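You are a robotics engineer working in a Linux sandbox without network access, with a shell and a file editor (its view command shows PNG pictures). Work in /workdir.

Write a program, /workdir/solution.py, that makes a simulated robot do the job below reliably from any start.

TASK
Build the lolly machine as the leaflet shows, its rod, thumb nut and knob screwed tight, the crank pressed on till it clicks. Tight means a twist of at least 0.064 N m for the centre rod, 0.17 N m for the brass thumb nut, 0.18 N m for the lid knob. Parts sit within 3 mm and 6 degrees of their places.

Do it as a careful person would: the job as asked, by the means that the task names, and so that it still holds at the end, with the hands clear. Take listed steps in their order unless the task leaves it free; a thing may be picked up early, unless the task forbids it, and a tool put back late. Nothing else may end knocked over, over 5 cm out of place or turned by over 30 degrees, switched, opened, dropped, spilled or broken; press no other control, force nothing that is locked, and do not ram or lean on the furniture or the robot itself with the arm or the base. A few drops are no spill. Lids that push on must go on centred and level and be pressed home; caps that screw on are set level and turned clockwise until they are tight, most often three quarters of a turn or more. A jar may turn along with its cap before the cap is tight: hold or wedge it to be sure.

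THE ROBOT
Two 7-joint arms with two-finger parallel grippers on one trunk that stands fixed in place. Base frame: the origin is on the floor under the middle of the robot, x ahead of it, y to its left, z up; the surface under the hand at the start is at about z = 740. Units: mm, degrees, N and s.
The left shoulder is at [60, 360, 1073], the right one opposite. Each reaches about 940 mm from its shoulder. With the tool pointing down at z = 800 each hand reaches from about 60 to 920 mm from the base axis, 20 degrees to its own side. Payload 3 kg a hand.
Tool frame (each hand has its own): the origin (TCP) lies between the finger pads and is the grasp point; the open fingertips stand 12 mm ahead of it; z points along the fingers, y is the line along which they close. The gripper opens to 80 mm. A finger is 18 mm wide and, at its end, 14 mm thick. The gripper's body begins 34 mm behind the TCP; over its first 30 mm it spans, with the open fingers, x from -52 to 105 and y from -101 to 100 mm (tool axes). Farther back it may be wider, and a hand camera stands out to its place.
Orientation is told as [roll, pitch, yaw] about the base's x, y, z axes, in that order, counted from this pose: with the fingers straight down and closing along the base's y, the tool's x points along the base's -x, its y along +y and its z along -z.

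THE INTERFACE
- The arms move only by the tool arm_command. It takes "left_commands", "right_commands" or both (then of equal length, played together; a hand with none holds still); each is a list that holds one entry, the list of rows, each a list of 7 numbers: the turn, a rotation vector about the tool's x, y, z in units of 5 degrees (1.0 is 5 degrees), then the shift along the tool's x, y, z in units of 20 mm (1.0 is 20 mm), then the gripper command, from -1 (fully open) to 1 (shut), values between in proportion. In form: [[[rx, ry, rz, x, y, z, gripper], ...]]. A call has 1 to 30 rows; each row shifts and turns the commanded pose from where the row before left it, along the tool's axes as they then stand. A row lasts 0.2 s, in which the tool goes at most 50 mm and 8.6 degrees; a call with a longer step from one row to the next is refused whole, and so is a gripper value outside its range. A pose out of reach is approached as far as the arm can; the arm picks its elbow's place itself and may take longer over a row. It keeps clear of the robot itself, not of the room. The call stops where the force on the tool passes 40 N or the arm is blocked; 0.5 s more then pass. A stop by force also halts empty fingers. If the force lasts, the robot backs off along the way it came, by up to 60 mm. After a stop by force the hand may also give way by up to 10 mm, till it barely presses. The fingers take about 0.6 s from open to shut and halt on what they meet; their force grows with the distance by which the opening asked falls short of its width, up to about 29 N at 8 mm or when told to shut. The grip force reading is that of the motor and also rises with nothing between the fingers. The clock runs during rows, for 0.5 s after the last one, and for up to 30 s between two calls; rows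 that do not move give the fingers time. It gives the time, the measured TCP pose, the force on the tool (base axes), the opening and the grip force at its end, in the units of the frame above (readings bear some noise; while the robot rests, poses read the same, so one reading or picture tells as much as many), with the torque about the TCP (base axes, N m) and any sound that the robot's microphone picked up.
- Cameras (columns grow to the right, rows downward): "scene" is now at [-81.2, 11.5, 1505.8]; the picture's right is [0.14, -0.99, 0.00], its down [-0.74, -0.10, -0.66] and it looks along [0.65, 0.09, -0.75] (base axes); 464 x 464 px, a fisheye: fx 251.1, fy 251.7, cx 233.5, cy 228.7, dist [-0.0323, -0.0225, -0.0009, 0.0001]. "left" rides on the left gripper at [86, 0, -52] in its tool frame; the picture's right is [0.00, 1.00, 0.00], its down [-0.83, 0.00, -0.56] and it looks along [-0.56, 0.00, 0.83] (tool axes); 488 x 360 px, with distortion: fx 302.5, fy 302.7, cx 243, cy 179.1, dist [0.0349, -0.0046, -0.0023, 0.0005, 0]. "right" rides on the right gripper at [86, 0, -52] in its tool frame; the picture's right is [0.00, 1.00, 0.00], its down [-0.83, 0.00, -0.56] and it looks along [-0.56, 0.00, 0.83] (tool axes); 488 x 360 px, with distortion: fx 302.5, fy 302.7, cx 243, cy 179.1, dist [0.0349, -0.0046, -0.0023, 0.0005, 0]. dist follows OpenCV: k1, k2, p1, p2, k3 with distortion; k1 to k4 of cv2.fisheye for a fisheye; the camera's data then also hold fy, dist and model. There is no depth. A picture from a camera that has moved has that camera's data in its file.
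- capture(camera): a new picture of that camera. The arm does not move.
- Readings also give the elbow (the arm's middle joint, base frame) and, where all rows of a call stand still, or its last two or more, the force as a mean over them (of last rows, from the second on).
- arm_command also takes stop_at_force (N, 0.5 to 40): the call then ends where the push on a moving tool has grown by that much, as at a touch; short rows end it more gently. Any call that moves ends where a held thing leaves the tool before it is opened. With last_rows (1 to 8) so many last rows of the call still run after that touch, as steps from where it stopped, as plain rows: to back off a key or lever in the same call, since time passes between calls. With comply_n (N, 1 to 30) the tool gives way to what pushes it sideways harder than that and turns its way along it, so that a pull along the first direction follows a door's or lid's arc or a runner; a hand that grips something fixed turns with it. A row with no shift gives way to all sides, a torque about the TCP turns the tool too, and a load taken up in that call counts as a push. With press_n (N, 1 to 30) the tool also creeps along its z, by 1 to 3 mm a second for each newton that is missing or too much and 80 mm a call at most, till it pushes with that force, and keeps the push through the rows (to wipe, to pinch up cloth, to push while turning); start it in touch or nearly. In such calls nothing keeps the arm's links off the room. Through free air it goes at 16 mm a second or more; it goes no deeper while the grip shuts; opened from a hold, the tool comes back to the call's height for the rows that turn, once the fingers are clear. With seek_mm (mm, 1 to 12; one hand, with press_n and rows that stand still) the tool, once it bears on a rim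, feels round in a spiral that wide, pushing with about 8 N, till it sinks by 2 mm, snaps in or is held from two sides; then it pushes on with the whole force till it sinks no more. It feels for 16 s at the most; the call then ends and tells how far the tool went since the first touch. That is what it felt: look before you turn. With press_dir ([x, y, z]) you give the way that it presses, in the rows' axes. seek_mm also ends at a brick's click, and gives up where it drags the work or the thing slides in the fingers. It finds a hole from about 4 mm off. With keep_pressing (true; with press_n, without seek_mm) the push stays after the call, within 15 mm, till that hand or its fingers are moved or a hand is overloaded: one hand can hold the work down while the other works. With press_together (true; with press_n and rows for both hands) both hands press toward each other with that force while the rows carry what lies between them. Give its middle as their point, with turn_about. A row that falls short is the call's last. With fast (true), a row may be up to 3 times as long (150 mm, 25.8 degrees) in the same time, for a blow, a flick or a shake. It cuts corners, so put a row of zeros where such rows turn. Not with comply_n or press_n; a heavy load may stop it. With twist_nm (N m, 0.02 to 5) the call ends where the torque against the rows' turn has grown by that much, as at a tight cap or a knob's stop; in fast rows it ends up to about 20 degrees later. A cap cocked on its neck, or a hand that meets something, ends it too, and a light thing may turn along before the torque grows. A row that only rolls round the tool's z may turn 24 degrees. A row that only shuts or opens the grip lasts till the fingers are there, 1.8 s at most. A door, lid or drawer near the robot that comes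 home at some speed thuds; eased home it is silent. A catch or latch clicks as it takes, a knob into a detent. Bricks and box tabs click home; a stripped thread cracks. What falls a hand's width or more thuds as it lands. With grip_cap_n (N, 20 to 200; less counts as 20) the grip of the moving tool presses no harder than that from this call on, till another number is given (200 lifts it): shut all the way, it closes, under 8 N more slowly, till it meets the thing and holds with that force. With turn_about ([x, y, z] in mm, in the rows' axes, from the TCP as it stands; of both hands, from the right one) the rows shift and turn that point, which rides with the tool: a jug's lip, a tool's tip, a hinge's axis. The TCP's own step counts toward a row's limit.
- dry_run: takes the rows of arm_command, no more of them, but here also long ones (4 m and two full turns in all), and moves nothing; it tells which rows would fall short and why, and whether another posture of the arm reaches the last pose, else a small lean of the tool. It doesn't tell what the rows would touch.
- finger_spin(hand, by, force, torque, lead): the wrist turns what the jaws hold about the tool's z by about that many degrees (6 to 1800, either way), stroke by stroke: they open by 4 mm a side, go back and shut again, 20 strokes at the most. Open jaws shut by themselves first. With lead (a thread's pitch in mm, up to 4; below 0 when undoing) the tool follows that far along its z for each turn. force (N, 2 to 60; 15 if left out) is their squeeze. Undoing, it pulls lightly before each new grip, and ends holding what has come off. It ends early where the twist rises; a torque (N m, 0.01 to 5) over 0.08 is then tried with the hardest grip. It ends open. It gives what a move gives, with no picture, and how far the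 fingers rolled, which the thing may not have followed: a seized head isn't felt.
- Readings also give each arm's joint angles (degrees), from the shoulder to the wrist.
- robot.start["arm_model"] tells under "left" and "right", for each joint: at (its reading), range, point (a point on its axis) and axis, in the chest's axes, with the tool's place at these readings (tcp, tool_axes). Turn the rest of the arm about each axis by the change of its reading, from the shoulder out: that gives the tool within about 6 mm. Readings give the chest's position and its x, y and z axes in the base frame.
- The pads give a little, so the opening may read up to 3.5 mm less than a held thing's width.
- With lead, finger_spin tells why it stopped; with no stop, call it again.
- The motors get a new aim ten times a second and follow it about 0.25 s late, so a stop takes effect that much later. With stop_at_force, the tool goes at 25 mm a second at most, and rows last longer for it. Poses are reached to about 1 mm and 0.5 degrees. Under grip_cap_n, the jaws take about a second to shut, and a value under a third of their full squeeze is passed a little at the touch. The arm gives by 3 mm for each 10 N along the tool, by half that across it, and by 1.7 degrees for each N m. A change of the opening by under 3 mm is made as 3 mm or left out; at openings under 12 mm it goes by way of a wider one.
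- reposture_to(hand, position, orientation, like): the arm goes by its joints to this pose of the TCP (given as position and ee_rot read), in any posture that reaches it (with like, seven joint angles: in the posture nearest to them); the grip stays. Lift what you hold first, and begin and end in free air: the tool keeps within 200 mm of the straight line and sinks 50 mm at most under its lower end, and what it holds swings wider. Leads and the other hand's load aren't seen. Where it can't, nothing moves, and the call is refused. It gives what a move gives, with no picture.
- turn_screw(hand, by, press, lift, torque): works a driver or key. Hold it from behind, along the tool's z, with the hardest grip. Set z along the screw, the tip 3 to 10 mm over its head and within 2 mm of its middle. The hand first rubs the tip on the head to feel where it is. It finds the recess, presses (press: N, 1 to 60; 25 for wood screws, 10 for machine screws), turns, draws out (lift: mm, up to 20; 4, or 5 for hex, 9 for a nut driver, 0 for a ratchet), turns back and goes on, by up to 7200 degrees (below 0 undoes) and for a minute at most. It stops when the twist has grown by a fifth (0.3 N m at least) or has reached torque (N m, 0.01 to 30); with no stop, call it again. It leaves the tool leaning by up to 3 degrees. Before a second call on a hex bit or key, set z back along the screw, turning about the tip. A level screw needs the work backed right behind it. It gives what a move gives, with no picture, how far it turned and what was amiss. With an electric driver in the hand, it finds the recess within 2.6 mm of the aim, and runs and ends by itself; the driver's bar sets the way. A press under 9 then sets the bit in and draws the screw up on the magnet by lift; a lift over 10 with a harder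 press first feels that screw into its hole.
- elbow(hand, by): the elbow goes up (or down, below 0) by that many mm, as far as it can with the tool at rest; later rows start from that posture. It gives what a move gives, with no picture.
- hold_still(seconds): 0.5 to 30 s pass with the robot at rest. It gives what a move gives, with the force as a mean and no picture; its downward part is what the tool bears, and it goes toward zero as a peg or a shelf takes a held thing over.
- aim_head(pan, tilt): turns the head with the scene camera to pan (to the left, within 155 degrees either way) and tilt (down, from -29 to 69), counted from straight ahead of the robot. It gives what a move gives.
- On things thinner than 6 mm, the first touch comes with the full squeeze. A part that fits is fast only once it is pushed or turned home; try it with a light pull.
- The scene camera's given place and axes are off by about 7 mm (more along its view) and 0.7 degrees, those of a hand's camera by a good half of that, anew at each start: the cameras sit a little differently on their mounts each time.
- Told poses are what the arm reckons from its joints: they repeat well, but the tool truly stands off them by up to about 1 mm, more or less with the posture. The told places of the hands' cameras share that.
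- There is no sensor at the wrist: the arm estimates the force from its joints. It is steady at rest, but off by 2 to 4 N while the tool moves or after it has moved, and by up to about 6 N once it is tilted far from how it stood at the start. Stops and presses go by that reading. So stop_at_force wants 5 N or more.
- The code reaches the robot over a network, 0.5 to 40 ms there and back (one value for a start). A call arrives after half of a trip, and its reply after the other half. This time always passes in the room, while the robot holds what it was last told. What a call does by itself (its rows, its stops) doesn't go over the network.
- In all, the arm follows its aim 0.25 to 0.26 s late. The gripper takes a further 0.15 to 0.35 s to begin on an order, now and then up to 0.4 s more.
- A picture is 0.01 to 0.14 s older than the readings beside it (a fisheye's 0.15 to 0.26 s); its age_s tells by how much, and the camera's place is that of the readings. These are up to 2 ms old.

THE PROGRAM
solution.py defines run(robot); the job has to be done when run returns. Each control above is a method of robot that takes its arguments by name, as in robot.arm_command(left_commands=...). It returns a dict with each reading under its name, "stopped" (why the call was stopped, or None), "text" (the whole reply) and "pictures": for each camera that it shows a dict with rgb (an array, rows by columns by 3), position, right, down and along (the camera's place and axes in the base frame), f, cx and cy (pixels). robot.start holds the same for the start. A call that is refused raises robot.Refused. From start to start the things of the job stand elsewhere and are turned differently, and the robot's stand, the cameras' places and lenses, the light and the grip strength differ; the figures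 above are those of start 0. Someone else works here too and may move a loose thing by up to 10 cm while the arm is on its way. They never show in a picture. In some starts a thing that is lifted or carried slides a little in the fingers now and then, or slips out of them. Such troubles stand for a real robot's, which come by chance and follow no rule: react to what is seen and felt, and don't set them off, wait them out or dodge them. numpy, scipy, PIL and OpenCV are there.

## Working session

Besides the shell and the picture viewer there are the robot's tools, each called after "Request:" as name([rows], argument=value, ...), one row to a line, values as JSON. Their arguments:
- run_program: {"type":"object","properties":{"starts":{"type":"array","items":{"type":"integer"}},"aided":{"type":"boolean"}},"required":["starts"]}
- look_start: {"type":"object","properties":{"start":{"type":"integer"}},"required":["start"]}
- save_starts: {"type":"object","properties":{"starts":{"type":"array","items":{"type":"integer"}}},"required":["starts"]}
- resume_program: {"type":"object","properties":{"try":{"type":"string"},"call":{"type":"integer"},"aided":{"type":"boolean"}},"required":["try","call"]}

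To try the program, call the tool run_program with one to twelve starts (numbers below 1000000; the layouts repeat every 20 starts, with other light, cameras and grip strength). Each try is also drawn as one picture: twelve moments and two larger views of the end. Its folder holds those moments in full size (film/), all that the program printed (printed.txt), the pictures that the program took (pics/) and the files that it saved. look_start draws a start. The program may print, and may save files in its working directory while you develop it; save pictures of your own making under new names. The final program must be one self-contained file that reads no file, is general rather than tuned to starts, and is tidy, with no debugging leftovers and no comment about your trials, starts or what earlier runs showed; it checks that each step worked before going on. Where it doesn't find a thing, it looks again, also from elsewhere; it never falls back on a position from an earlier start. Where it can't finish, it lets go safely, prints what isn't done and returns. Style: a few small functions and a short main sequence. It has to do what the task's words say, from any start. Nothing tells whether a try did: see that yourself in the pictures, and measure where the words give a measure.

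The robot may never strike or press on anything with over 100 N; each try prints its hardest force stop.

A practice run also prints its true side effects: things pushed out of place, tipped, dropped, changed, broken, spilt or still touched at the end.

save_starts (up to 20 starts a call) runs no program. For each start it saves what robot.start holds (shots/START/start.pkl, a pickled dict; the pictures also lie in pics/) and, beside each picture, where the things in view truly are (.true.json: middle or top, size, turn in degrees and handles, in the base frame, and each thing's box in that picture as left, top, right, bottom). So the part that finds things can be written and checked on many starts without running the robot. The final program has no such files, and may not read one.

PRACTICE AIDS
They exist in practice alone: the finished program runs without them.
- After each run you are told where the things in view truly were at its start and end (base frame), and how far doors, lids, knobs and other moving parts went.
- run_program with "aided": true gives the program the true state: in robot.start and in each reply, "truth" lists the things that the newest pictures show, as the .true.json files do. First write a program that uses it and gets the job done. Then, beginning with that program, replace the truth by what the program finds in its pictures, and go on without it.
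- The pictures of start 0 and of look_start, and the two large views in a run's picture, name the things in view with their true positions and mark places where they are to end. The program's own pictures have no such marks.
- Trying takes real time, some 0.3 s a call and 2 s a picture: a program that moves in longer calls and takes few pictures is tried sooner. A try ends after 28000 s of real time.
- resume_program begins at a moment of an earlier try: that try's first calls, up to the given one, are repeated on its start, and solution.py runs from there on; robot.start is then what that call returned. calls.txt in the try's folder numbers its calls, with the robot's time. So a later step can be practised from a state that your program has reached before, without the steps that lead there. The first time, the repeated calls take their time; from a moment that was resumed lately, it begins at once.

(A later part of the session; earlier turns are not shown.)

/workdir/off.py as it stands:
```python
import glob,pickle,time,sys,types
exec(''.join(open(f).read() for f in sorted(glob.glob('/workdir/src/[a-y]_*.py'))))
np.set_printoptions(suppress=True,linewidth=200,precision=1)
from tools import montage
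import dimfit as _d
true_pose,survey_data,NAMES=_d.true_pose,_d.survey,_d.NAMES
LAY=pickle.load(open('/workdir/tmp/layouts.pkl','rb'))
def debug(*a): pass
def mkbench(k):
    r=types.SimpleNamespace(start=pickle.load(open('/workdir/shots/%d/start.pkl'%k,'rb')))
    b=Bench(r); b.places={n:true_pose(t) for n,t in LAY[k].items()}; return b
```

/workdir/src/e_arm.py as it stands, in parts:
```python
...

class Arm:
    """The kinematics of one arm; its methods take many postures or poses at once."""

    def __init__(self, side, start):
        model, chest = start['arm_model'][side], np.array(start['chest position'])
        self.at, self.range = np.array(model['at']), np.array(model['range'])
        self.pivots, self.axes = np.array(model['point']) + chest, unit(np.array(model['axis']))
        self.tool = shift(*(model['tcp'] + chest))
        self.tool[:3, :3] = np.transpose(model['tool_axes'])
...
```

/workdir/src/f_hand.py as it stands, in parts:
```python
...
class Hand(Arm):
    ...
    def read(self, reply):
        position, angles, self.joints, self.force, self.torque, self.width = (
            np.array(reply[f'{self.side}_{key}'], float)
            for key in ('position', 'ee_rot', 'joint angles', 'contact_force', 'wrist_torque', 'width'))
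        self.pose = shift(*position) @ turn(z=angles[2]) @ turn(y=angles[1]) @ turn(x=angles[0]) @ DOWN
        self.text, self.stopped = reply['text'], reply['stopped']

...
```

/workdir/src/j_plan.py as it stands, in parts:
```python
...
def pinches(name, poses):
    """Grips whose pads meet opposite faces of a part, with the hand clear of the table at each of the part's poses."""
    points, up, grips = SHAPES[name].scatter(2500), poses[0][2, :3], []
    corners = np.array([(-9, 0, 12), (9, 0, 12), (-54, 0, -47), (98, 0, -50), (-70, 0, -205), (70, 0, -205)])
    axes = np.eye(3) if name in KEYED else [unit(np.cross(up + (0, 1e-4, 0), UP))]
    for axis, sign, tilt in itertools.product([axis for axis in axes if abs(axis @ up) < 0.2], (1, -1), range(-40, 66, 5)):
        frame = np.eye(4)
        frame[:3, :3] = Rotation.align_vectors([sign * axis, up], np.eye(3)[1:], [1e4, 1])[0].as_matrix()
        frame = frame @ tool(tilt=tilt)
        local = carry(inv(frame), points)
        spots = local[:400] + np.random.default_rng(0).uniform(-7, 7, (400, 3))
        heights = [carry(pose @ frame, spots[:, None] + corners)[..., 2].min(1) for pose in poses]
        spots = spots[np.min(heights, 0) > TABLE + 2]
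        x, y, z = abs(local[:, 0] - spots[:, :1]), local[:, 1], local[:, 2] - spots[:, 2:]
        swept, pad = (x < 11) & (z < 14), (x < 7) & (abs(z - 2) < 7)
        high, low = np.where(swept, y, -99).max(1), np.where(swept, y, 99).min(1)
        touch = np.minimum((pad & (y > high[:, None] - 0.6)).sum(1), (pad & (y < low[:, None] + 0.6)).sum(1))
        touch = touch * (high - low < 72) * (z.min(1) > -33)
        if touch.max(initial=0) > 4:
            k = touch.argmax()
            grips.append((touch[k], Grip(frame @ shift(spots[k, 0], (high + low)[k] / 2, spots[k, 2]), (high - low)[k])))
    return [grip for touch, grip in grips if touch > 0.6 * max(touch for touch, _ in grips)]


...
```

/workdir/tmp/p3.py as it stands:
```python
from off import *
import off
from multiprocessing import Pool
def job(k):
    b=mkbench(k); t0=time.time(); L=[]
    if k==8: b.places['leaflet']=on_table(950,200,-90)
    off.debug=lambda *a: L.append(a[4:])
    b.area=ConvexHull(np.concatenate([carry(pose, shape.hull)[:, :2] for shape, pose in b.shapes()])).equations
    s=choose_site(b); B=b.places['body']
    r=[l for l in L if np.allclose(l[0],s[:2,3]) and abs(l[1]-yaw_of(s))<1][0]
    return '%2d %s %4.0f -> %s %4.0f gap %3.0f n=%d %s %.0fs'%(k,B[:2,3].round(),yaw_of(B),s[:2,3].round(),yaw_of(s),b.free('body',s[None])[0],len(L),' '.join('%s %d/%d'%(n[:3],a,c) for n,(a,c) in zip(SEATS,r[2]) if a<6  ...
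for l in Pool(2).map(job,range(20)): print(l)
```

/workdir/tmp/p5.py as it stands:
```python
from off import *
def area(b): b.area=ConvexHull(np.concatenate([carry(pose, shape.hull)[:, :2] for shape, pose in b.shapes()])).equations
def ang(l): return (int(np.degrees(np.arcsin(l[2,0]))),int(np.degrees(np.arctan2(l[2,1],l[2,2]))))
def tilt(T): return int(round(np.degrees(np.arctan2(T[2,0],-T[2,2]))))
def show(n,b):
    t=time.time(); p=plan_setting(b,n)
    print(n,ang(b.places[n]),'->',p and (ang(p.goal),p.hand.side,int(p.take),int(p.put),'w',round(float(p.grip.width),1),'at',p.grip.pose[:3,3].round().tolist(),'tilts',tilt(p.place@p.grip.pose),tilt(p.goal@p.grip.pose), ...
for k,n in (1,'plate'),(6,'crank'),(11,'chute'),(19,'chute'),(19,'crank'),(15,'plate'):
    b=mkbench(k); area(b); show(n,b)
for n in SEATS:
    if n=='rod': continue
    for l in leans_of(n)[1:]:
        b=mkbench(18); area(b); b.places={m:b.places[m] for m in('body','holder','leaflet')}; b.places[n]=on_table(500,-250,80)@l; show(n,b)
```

```bash
cd /workdir && python3 - <<'EOF'
p='src/j_plan.py'; s=open(p).read()
s=s.replace('''    corners = np.array([(-9, 0, 12), (9, 0, 12), (-54, 0, -47), (98, 0, -50), (-70, 0, -205), (70, 0, -205)])
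''','')
s=s.replace("abs(axis @ up) < 0.2]","abs(axis @ up) < 0.5]")
s=s.replace('''        spots = local[:400] + np.random.default_rng(0).uniform(-7, 7, (400, 3))
''','''        spots = local[:400] + np.random.default_rng(0).uniform(-7, 7, (400, 3))
        spots[:, 1], corners = local[:, 1].mean(), hand_corners(min(np.ptp(local[:, 1]) + 12, 80))
''')
open(p,'w').write(s)
p='src/e_arm.py'; s=open(p).read()
s=s.replace('''class Arm:''','''def hand_corners(opening):
    """The points of the gripper and wrist that would meet the table first, in the tool frame."""
    quarter = np.array([(9, opening / 2 + 12, 12), (20, 104, -35), (32, 104, -100), (70, 90, -205)])
    return np.array([(-54, y, -47) for y in (-20, 20)] + [(98, y, -50) for y in (-16, 16)]
                    + [corner * (x, y, 1) for corner in quarter for x in (-1, 1) for y in (-1, 1)])


class Arm:''')
open(p,'w').write(s)
EOF
export OMP_NUM_THREADS=1 OPENBLAS_NUM_THREADS=1; python3 - < tmp/p5.py | grep -E "^(chute|coin|crank)" & python3 - < tmp/p3.py > tmp/o.txt; wait; cat tmp/o.txt
```

```text
crank (0, 14) -> ((0, 14), 'right', 19, 36, 'w', 39.6, 'at', [0.0, -14.0, 8.0], 'tilts', -10, -10, [550.0, 64.0]) 2s
chute (0, 16) -> None 8s
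chute (0, 16) -> ((0, 16), 'left', 10, 21, 'w', 27.8, 'at', [0.0, -16.0, 19.0], 'tilts', 0, 0, [656.0, 286.0]) 2s
crank (0, 14) -> ((0, 14), 'right', 24, 35, 'w', 39.6, 'at', [0.0, -14.0, 7.0], 'tilts', 0, 0, [466.0, 55.0]) 1s
chute (0, 90) -> ((0, 16), 'right', 41, 57, 'w', 50.0, 'at', [0.0, 1.0, 19.0], 'tilts', -20, 54, [462.0, -250.0]) 1s
chute (0, -90) -> ((0, 3), 'left', 41, 40, 'w', 27.8, 'at', [0.0, -19.0, 25.0], 'tilts', 55, -39, [520.0, -233.0]) 1s
chute (0, 166) -> ((0, 90), 'right', 41, 57, 'w', 50.0, 'at', [0.0, 2.0, 11.0], 'tilts', -20, 57, [482.0, -238.0]) 1s
chute (-57, 90) -> ((0, 90), 'right', 38, 50, 'w', 28.0, 'at', [-4.0, 3.0, 14.0], 'tilts', 25, -32, [518.0, -237.0]) 2s
chute (57, 90) -> ((0, 90), 'right', 26, 46, 'w', 28.0, 'at', [5.0, 0.0, 14.0], 'tilts', -40, 17, [525.0, -236.0]) 2s
coin (0, 0) -> ((0, 25), 'right', 47, 59, 'w', 5.0, 'at', [-13.0, 0.0, 46.0], 'tilts', 55, 55, [434.0, -216.0]) 4s
coin (-6, 52) -> ((0, 25), 'right', 45, 56, 'w', 50.0, 'at', [-0.0, 2.0, 40.0], 'tilts', 65, 38, [481.0, -250.0]) 3s
coin (6, 52) -> ((0, 25), 'right', 46, 60, 'w', 50.0, 'at', [0.0, 2.0, 40.0], 'tilts', 65, 38, [484.0, -209.0]) 3s
coin (0, 90) -> ((0, 25), 'right', 41, 60, 'w', 50.0, 'at', [0.0, 2.0, 33.0], 'tilts', -20, 45, [494.0, -200.0]) 2s
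coin (0, -90) -> ((0, 0), 'left', 40, 40, 'w', 26.1, 'at', [0.0, -20.0, 20.0], 'tilts', 55, -35, [520.0, -233.0]) 1s
coin (-1, 128) -> ((0, 36), 'right', 43, 54, 'w', 50.0, 'at', [-0.0, 7.0, 29.0], 'tilts', -25, 66, [536.0, -244.0]) 1s
coin (0, -180) -> ((-7, 74), 'right', 44, 48, 'w', 50.0, 'at', [0.0, 11.0, 9.0], 'tilts', 65, -41, [563.0, -271.0]) 1s
coin (-90, 0) -> ((0, 25), 'right', 50, 62, 'w', 5.0, 'at', [-18.0, 0.0, 41.0], 'tilts', 60, -30, [491.0, -241.0]) 1s
coin (-16, 54) -> ((0, 25), 'right', 47, 50, 'w', 50.0, 'at', [-0.0, 0.0, 40.0], 'tilts', 60, 30, [481.0, -250.0]) 3s
coin (17, 56) -> ((0, 25), 'right', 50, 52, 'w', 50.0, 'at', [0.0, 3.0, 41.0], 'tilts', 60, 29, [484.0, -209.0]) 3s
coin (26, 65) -> ((0, 25), 'right', 33, 47, 'w', 50.0, 'at', [0.0, 5.0, 43.0], 'tilts', 10, -31, [516.0, -259.0]) 1s
coin (-26, 65) -> ((0, 25), 'right', 44, 56, 'w', 50.0, 'at', [-0.0, 4.0, 44.0], 'tilts', -5, 36, [519.0, -250.0]) 1s
coin (37, 95) -> ((10, 65), 'right', 32, 60, 'w', 46.0, 'at', [14.0, 6.0, 23.0], 'tilts', 5, 31, [513.0, -203.0]) 2s
coin (-31, 102) -> ((-12, 62), 'right', 56, 60, 'w', 46.0, 'at', [-17.0, 8.0, 23.0], 'tilts', 50, 32, [524.0, -200.0]) 2s
coin (27, 107) -> ((0, 61), 'right', 37, 52, 'w', 46.0, 'at', [19.0, 9.0, 23.0], 'tilts', -25, 2, [537.0, -253.0]) 1s
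coin (-22, 110) -> ((-6, 52), 'right', 40, 58, 'w', 50.0, 'at', [-0.0, 10.0, 12.0], 'tilts', -5, 54, [461.0, -204.0]) 1s
coin (90, -180) -> ((0, 25), 'left', 38, 49, 'w', 5.0, 'at', [17.0, 0.0, 45.0], 'tilts', 45, -45, [456.0, -225.0]) 1s
crank (0, 90) -> ((0, 14), 'right', 41, 57, 'w', 15.5, 'at', [-0.0, 5.0, 4.0], 'tilts', -25, 51, [555.0, -259.0]) 0s
crank (0, -90) -> ((0, 2), 'left', 41, 43, 'w', 39.6, 'at', [0.0, -22.0, 13.0], 'tilts', 55, -37, [470.0, -260.0]) 0s
crank (-90, 0) -> ((-12, 14), 'right', 47, 60, 'w', 22.0, 'at', [-7.0, -11.0, 10.0], 'tilts', 45, -33, [519.0, -234.0]) 1s
crank (90, 0) -> ((12, 14), 'right', 26, 60, 'w', 22.0, 'at', [8.0, -11.0, 10.0], 'tilts', -40, 38, [494.0, -241.0]) 1s
crank (-32, -57) -> ((0, -90), 'right', 48, 52, 'w', 9.8, 'at', [-16.0, -21.0, 0.0], 'tilts', 10, -27, [525.0, -225.0]) 2s
crank (36, -74) -> ((0, -90), 'right', 42, 57, 'w', 9.8, 'at', [20.0, -22.0, 0.0], 'tilts', 20, 58, [450.0, -250.0]) 2s
crank (-38, -81) -> ((0, -90), 'right', 37, 50, 'w', 9.8, 'at', [-16.0, -21.0, 0.0], 'tilts', 15, -24, [525.0, -225.0]) 2s
crank (40, -90) -> ((0, -90), 'right', 33, 56, 'w', 9.8, 'at', [15.0, -20.0, -0.0], 'tilts', 15, 56, [475.0, -275.0]) 3s
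 0 [499.  34.]  -58 -> [530.  60.]  -45 gap  45 n=41 dis -99/22 52s
 1 [628.  -6.]  -88 -> [620.  60.]  -60 gap  20 n=41 pla -8/36 lid -62/57 48s
 2 [674. -20.]  -94 -> [695. -30.] -105 gap  24 n=19  11s
 3 [732. -67.]   53 -> [695. -30.]  -60 gap  25 n=41 cra 7/13 38s
 4 [ 728. -257.] -101 -> [ 620. -195.]  -60 gap  28 n=41 dis 22/19 cra -3/36 41s
 5 [617.  -6.]  -43 -> [650. -30.]  -45 gap  42 n=4  4s
 6 [688. -83.]  -99 -> [620. -75.] -150 gap  37 n=41 cra -25/49 38s
 7 [532. -56.] -102 -> [545. -60.]  -30 gap  50 n=10  9s
 8 [496.  34.]   60 -> [560.   0.]  -45 gap  31 n=4  5s
 9 [577. -93.] -170 -> [560. -90.]  -45 gap  28 n=2 dis 18/19 nut 4/55 3s
10 [784.  88.]   84 -> [695. 180.] -135 gap  22 n=41 chu 0/40 25s
11 [685. 340.]  151 -> [590. 135.]    0 gap  19 n=41 chu -8/18 nut 2/23 26s
12 [610.  85.]  -96 -> [590.  90.] -165 gap  22 n=41 coi 5/44 cra -31/40 lid 3/39 31s
13 [548. 159.]   -2 -> [545. 150.]  165 gap  24 n=41 chu 0/17 cra 5/38 29s
14 [ 491. -119.]  117 -> [ 575. -120.]  -45 gap  44 n=41 nut -62/55 29s
15 [ 538. -133.]  -86 -> [ 545. -135.] -105 gap  45 n=41 cra 5/46 pla -3/47 32s
16 [ 609. -107.]   93 -> [650. -90.] -135 gap  43 n=4 dis 11/19 4s
17 [677.  -6.] -161 -> [677.  -6.] -161 gap  72 n=1  2s
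18 [616.  87.]  -90 -> [616.  87.]  -90 gap  37 n=1 dis 37/17 cra 9/18 2s
19 [661. -50.]   85 -> [650.   0.]  -75 gap  21 n=41 chu -21/51 cra -8/20 35s
```

```bash
cd /workdir && ls && ls src dev old/src1 && wc -l src/*.py && cat build.sh && cat src/a_head.py src/b_shape.py src/c_parts.py
```

```text
__pycache__
ba0.py
build.sh
dev
dimfit.py
geo.py
layouts.py
lg
meas.py
mk.py
off.py
old
pics
runs
shots
show.py
solution.py
src
start0
sv.py
tmp
tools.py
dev:
base0.py
common.py
e1.py
e2.py
e3.py
e4.py
e5.py
e6.py
e7.py
e8.py
e9.py
h.py

old/src1:
a_head.py
b_shape.py
c_parts.py
d_view.py
e_arm.py
f_hand.py
g_bench.py
h_skills.py
i_find.py
j_locate.py

src:
a_head.py
b_shape.py
c_parts.py
d_view.py
e_arm.py
f_hand.py
g_bench.py
h_locate.py
i_find.py
j_plan.py
   94 src/a_head.py
  121 src/b_shape.py
  105 src/c_parts.py
  156 src/d_view.py
   77 src/e_arm.py
   99 src/f_hand.py
  101 src/g_bench.py
  130 src/h_locate.py
   99 src/i_find.py
  142 src/j_plan.py
 1124 total
#!/bin/bash
# build.sh dev/eN.py : dev build with harness
cd /workdir; cat src/[a-y]_*.py dev/h.py "$@" > solution.py; python3 -m py_compile solution.py
"""Builds the lolly machine with two arms.

Poses are 4x4 matrices in the base frame, in mm. Parts are found by colour, then measured by fitting the
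edges of their models to hand-camera pictures: on the table before each grip, in the fingers before each
insertion, and in the machine afterwards.
"""
import collections
import copy
import functools
import itertools

import cv2
import numpy as np
from scipy.spatial import ConvexHull
from scipy.spatial.transform import Rotation, Slerp

TABLE = 740.0
UP = np.array([0.0, 0.0, 1.0])
DOWN = np.diag([-1.0, 1.0, -1.0, 1.0])


# ---------------------------------------------------------------- poses

def unit(v):
    return v / np.maximum(np.linalg.norm(v, axis=-1, keepdims=True), 1e-9)


def shift(x=0.0, y=0.0, z=0.0):
    pose = np.eye(4)
    pose[:3, 3] = x, y, z
    return pose


def turn(x=0.0, y=0.0, z=0.0):
    """The turn by a rotation vector in degrees."""
    pose = np.eye(4)
    pose[:3, :3] = cv2.Rodrigues(np.radians([x, y, z]))[0]
    return pose


def nudge(six):
    return shift(*six[:3]) @ turn(*six[3:])


def as_six(pose):
    return np.r_[pose[:3, 3], Rotation.from_matrix(pose[:3, :3]).as_rotvec(degrees=True)]


def inv(pose):
    return np.linalg.inv(pose)


def carry(pose, points):
    return np.asarray(points, float) @ pose[:3, :3].T + pose[:3, 3]


def yaw_of(pose):
    return np.degrees(np.arctan2(pose[1, 0], pose[0, 0]))


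def wrap(angle):
    return (angle + 180) % 360 - 180


def on_table(x, y, yaw=0.0):
    return shift(x, y, TABLE) @ turn(z=yaw)


def tool(x=0.0, y=0.0, z=0.0, yaw=0.0, tilt=0.0):
    """A tool pose. At yaw 0 the camera is on the -x side; a positive tilt brings it up over the fingers."""
    return shift(x, y, z) @ turn(z=yaw) @ turn(y=tilt) @ DOWN


def between(poses, marks, wanted):
    """Interpolates poses that stand at rising marks."""
    poses = np.array(poses)
    result = np.tile(np.eye(4), (len(wanted), 1, 1))
    result[:, :3, :3] = Slerp(marks, Rotation.from_matrix(poses[:, :3, :3]))(np.minimum(wanted, marks[-1])).as_matrix()
    result[:, :3, 3] = np.transpose([np.interp(wanted, marks, column) for column in poses[:, :3, 3].T])
    return result


def grid(*steps):
    """All nudges made of the given lists of three shifts and three turns."""
    six = np.array(list(itertools.product(*steps, *[[0.0]] * (6 - len(steps)))))
    poses = np.tile(np.eye(4), (len(six), 1, 1))
    poses[:, :3, 3], poses[:, :3, :3] = six[:, :3], Rotation.from_rotvec(six[:, 3:], degrees=True).as_matrix()
    return poses


def span(half, step):
    return np.arange(-half, half + step / 2, step)


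# ---------------------------------------------------------------- solid models

def lathe(*profile, sides=36):
    """A solid of revolution, as rings of vertices; the (radius, height) profile runs counter-clockwise."""
    angles = (np.arange(sides) + 0.5) * 2 * np.pi / sides
    return np.array([np.c_[r * np.cos(angles), r * np.sin(angles), np.full(sides, z)] for r, z in profile])


def loft(*levels):
    """A solid through (outline, height) levels, from the bottom up; outlines run counter-clockwise."""
    rings = [np.c_[outline, np.full(len(outline), z)] for outline, z in levels]
    bottom, top = (np.broadcast_to(0.8 * ring[0] + 0.2 * ring.mean(0), ring.shape) for ring in (rings[0], rings[-1]))
    return np.array([bottom, *rings, top])


def rectangle(x0, x1, y0, y1):
    return np.array([(x0, y0), (x1, y0), (x1, y1), (x0, y1)], float)


def box(x0, x1, y0, y1, z0, z1):
    return loft((rectangle(x0, x1, y0, y1), z0), (rectangle(x0, x1, y0, y1), z1))


def squircle(half, power=4.0, sides=40):
    angles = (np.arange(sides) + 0.5) * 2 * np.pi / sides
    rays = np.c_[np.cos(angles), np.sin(angles)]
    return half * rays / (np.abs(rays) ** power).sum(1, keepdims=True) ** (1 / power)


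def mirrored(solid):
    return [solid, solid[:, ::-1] * (-1, 1, 1)]


class Shape:
    """A union of solids: its triangles, and points along its edges with the normals of both faces."""

    def __init__(self, *solids, rounding=0.0, spacing=2.0):
        edges, triangles = [], []
        for rings in solids:
            following = np.roll(rings, -1, 1)
            a, b, c, d = rings[:-1], following[:-1], following[1:], rings[1:]
            normal = unit(np.cross(c - a, d - b))
            first = 0 if np.allclose(rings[0], rings[-1]) else 1
            edges += [np.stack([a, b, normal, np.roll(normal, 1, 0)], -2)[first:].reshape(-1, 4, 3),
                      np.stack([a, d, normal, np.roll(normal, 1, 1)], -2).reshape(-1, 4, 3)]
            triangles += [np.stack(corners, -2).reshape(-1, 3, 3) for corners in ((a, b, c), (a, c, d))]
        rounding = np.repeat(np.repeat(np.broadcast_to(rounding, len(solids)), 2), [len(group) for group in edges])
        edges, triangles = np.concatenate(edges), np.concatenate(triangles)
        area = np.linalg.norm(np.cross(triangles[:, 1] - triangles[:, 0], triangles[:, 2] - triangles[:, 0]), axis=1)
        self.triangles = triangles[area > 1e-6]
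        length = np.linalg.norm(edges[:, 1] - edges[:, 0], axis=1)
        flat = (edges[:, 2] * edges[:, 3]).sum(1)
        count = np.where((length > 1e-6) & (flat < 0.9999), np.maximum(np.round(length / spacing), 1), 0).astype(int)
        which = np.repeat(np.arange(len(edges)), count)
        along = (np.arange(len(which)) - np.repeat(np.cumsum(count) - count, count) + 0.5) / count[which]
        run = edges[which, 1] - edges[which, 0]
        self.points, self.tangents = edges[which, 0] + run * along[:, None], unit(run)
        self.normals, self.sharp, self.rounding = edges[which, 2:], flat[which] < 0.88, rounding[which, None]
        self.corners = self.normals.sum(1) / np.maximum(1 + flat[which, None], 0.5)
        vertices = self.triangles.reshape(-1, 3)
        self.hull = vertices[ConvexHull(vertices).vertices]
        self.middle = (self.points.min(0) + self.points.max(0)) / 2
        self.radius = np.linalg.norm(self.points - self.middle, axis=1).max()

    def scatter(self, count, up=None):
        """Points strewn over the surface, or over the faces that are turned up."""
        a, b, c = np.moveaxis(self.triangles, 1, 0)
        normals, random = np.cross(b - a, c - a), np.random.default_rng(0)
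        area = np.linalg.norm(normals, axis=1) * (1 if up is None else np.maximum(unit(normals) @ up, 0) ** 2)
        return (random.dirichlet((1, 1, 1), (count, 1)) @ random.choice(self.triangles, count, p=area / area.sum()))[:, 0]

    def spread_points(self):
        """A few points that cover the shape evenly."""
        chosen = self.points[:1]
        for _ in range(int(8 + self.radius / 3)):
            chosen = np.r_[chosen, [self.points[np.linalg.norm(self.points[:, None] - chosen, axis=2).min(1).argmax()]]]
        return chosen

    def outline(self, pose):
        """The creases and contours that face the origin: their points, tangents, and points just off them."""
        sight = unit(inv(pose)[:3, 3] - self.points)
        facing = np.einsum('nij,nj->ni', self.normals, sight) > 0.02
        contour = facing[:, 0] != facing[:, 1]
        seen = contour | (facing[:, 0] & self.sharp)
        points, tangents, corners = self.points[seen], self.tangents[seen], self.corners[seen]
        aside = unit(np.cross(sight[seen], tangents))
        jut = (corners * aside).sum(1, keepdims=True) * contour[seen, None]
        return points - self.rounding[seen] * (jut - np.sign(jut)) * aside, tangents, points + 0.2 * corners


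def hidden(points, blockers):
    """Which points lie behind one of the (shape, pose) blockers, seen from the origin."""
    result, directions = np.zeros(len(points), bool), unit(points)
    for shape, pose in blockers:
        near = ~result & (np.linalg.norm(np.cross(directions, carry(pose, shape.middle)), axis=1) < shape.radius + 1)
        if near.any():
            a, b, c = np.moveaxis(carry(pose, shape.triangles), 1, 0).astype(np.float32)
            normal = np.cross(b - a, c - a)
            depth = (normal * a).sum(1)
            a, b, c, normal, depth = (v[depth < 0] for v in (a, b, c, normal, depth))
            rays = points[near].astype(np.float32)
            covered = rays @ normal.T < depth
            for p, q in ((a, b), (b, c), (c, a)):
                covered &= rays @ np.cross(p, q).T <= 0
            result[near] = covered.any(1)
    return result


class Wire:
    """Straight edges that hide nothing and show from any side."""
    middle, radius = np.zeros(3), -1.0

    def __init__(self, *lines):
        self.points = np.concatenate([np.linspace(a, b, 12) for a, b in lines])
        self.tangents = np.repeat(unit(np.diff(lines, axis=1))[:, 0], 12, 0)

    def outline(self, _pose):
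        return self.points, self.tangents, self.points


# ---------------------------------------------------------------- the kit
# Each part has its own frame as it sits in the machine: z up from its underside, the front toward -y.

def ring(*profile):
    return lathe(*profile, profile[0])


def forward(solid, height=0.0):
    """Lays a solid of revolution so that its axis points to the front."""
    return carry(shift(z=height) @ turn(x=90), solid)


def body_solids():
    half = [(23, -111), (28, -109), (32.3, -105), (57.3, -50.5), (57.3, 47.5), (54.3, 54.5), (47.3, 57.5)]
    foot = np.array(half + [(-x, y) for x, y in half[::-1]])
    rail = np.array([(29.8, -59.2), (29.8, -50.5), (25.8, -50.5), (25.8, -56.3), (21, -56.3), (21, -59.2)])
    return [loft((foot, 0), (foot, 7.7)),
            loft((squircle(51), 7.7), (squircle(43.2), 24.5), (squircle(39.8), 93), (squircle(33), 105)),
            box(-29.8, 29.8, -50.5, -38, 7.7, 81.8), box(-29.8, 29.8, -59.2, -50.5, 7.7, 26.5),
            *mirrored(loft((rail, 26.5), (rail, 81.8))),
            carry(shift(y=-86.3), ring((17.3, 7.7), (19.8, 7.7), (19.8, 13.4), (17.3, 13.4))),
            lathe((2.9, 105), (2.9, 116.4), (0, 116.4), sides=16)]


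def globe_profile():
    angles = np.linspace(-1, 1, 13) * np.arccos(0.6)
    return [(30, 0), *zip(50 * np.cos(angles), 50 + 50 * np.sin(angles)), (30, 100), (27.1, 100), (27.1, 91)]


def holder_solids():
    slot = [box(-29.8, 29.8, 5, 12.8, 7, 28), *mirrored(box(25.9, 29.8, -4.5, 5, 7, 28))]
    return [box(-120, 70, -24.8, 24.8, 0, 7.3), box(70, 120, -30, 30, 0, 35),
            *(solid + (x, 0, 0) for x in (-80, 10) for solid in slot)]


SHAPES = {
    'leaflet': Shape(loft((rectangle(-210, 210, -96, 96), 0), (rectangle(-210, 210, 50, 60), 265)), spacing=8),
    'holder': Shape(*holder_solids(), spacing=4),
    'body': Shape(*body_solids()),
    'dish': Shape(lathe((0, 0), (16, 0), (16.5, 8.8), (21, 17.6), (19.8, 17.6), (15.3, 8.8), (14.7, 1.9), (0, 1.9))),
    'chute': Shape(box(-25, 25, -2.3, 2.3, 0, 28), box(-13.9, 13.9, -19.5, -2.3, 22, 24),
                   *mirrored(box(11, 13.9, -19.5, -2.3, 5.6, 22)), rounding=0.5),
    'coin': Shape(box(-25, 25, -2.5, 2.5, 0, 46),
                  forward(lathe((13.1, 2.5), (13.1, 14.5), (3.6, 14.5), (3.6, 22), (0, 22)), 19), rounding=1.2),
    'crank': Shape(box(-19.8, 19.8, -22, -10.4, -4.9, 4.9),
                   forward(lathe((3.6, 10), (3.6, 0), (7.8, 0), (7.8, 10), (0, 10))), rounding=(2.4, 0.4)),
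    'rod': Shape(lathe((0, 0), (6, 0), (6, 126), (3.7, 126), (3.7, 184), (0, 184), sides=20)),
    'bowl': Shape(ring((6.6, 0), (32.4, 0), (32.4, 32.5), (29, 32.5), (29, 4), (6.6, 4))),
    'rotor': Shape(ring((6.6, 0), (27.4, 0), (27.4, 10), (10.9, 10), (10.9, 20), (6.6, 20))),
    'guard': Shape(ring((6.6, 0), (27.4, 0), (27.4, 2.6), (10.9, 2.6), (10.9, 16.8), (6.6, 16.8))),
    'seat': Shape(ring((25.3, 0), (28.5, 0), (28.5, 5.5), (34, 5.5), (34, 15.5), (30.7, 15.5), (30.7, 9.2), (25.3, 9.2))),
    'globe': Shape(lathe(*globe_profile())),
    'plate': Shape(ring((4.8, 0), (25.5, 0), (25.5, 6.2), (29.9, 6.2), (29.9, 8.9), (10.9, 8.9), (10.9, 16.9), (4.8, 16.9))),
    'nut': Shape(ring((4.2, 0), (11.7, 0), (11.7, 14.2), (4.2, 14.2))),
    'lid': Shape(ring((4.8, 0), (34, 0), (34, 11), (33.2, 16.5), (31, 21.3), (25, 26.2), (15, 30.1), (4.8, 32.2))),
    'knob': Shape(lathe((0, 0), (9.6, 0), (9.6, 6), (13.9, 6), (13.9, 18.9), (11.8, 21), (0, 21))),
}
BARE, RED, BLUE, YELLOW, BLACK, WOOD, GREY, UNSEEN = range(8)
COLOURS = dict.fromkeys(SHAPES, GREY) | {'holder': WOOD, 'body': RED, 'bowl': RED, 'lid': RED, 'guard': BLUE, 'coin': YELLOW,
                                         'rotor': YELLOW, 'nut': YELLOW, 'seat': BLACK, 'knob': BLACK}
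FINGER = Shape(box(-9.3, 9.6, -0.2, 15.5, -6.8, 10.5),
               loft(*[(rectangle(-11.5, 11.5, 10, 29), z) for z in (-37, -22)], (rectangle(-9.5, 9.5, 7, 17), -6)), spacing=20)


def pad_edges(width):
    """The straight edges of both finger pads, in the tool frame."""
    lines = np.array([((9, 1.5, 9.4), (9, 8, 9.4)), ((9, 9.35, 8.4), (9, 9.43, -4.6)),
                      ((7.5, 7.97, -6.13), (-6, 7.97, -6.13)), ((-7.56, 1.5, -6.13), (-7.56, 7, -6.13))]) + (0, width / 2, 0)
    return Wire(*lines, *lines * (1, -1, 1))


SEATS = {'dish': shift(0, -86.3, 7.7), 'chute': shift(0, -53.4, 26.5), 'coin': shift(0, -53.4, 54.5),
         'crank': shift(0, -67.2, 72.8), 'rod': shift(z=105), 'bowl': shift(z=105), 'rotor': shift(z=109),
         'guard': shift(z=129), 'seat': shift(z=132.8), 'globe': shift(z=141.9), 'plate': shift(z=235.8),
         'nut': shift(z=252.8), 'lid': shift(z=239.8), 'knob': shift(z=272)}
SLOTS = {'coin': shift(10, 2.2, 7.6) @ turn(x=2), 'rod': shift(95, 0, 6)}
REVERSIBLE = ('crank', 'globe', 'nut')
KEYED = ('leaflet', 'holder', 'body', 'chute', 'coin', 'crank')

# How a part may be held to fit it: the tool's pose in the part's frame, and the width between the pads.
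Grip = collections.namedtuple('Grip', 'pose width')
GRIPS = {
    'body': [Grip(tool(z=119, yaw=yaw), 6) for yaw in range(0, 360, 30)],
    'dish': [Grip(tool(z=19, yaw=90, tilt=-22), 42)],
    'chute': [Grip(tool(0, 0, *pose), 50) for pose in ((27, 90, 0), (27, 90, 14), (28.5, -90, 20))],
    'coin': [Grip(tool(z=46.5), 5)],
    'crank': [Grip(tool(0, -16.5, 0, yaw, tilt) @ shift(z=-9), 40) for yaw, tilt in ((90, 0), (-90, 20))],
    'rod': [Grip(tool(z=166), 7.5)],
    'bowl': [Grip(tool(0, y, 28, tilt=45) @ shift(z=-5), 3.5) for y in (-30.2, 30.2)],
    'rotor': [Grip(tool(z=23.5, tilt=45) @ shift(z=-3), 22)],
    'guard': [Grip(tool(z=17, tilt=45) @ shift(z=-3), 22)],
    'seat': [Grip(tool(0, y, 22.5, tilt=45) @ shift(z=-3), 3) for y in (-32.2, 32.2)],
    'globe': [Grip(tool(z=102, tilt=tilt) @ shift(z=-3), 60) for tilt in (-40, 40)],
    'plate': [Grip(tool(z=22.5), 22)],
    'nut': [Grip(tool(z=14.5), 23)],
    'lid': [Grip(tool(z=15), 68)],
    'knob': [Grip(tool(z=17), 28)],
}

# The room that the larger things take, as boxes (x, y, half width, half depth, top) in their frames.
BOXES = {'body': [(0, -27, 58, 85, 14), (0, -8, 46, 53, 117)],
         'holder': [(0, 0, 120, 30, 35)],
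         'leaflet': [(0, -72, 212, 26, 95), (0, -22, 212, 26, 180), (0, 50, 212, 50, 268)]}
```

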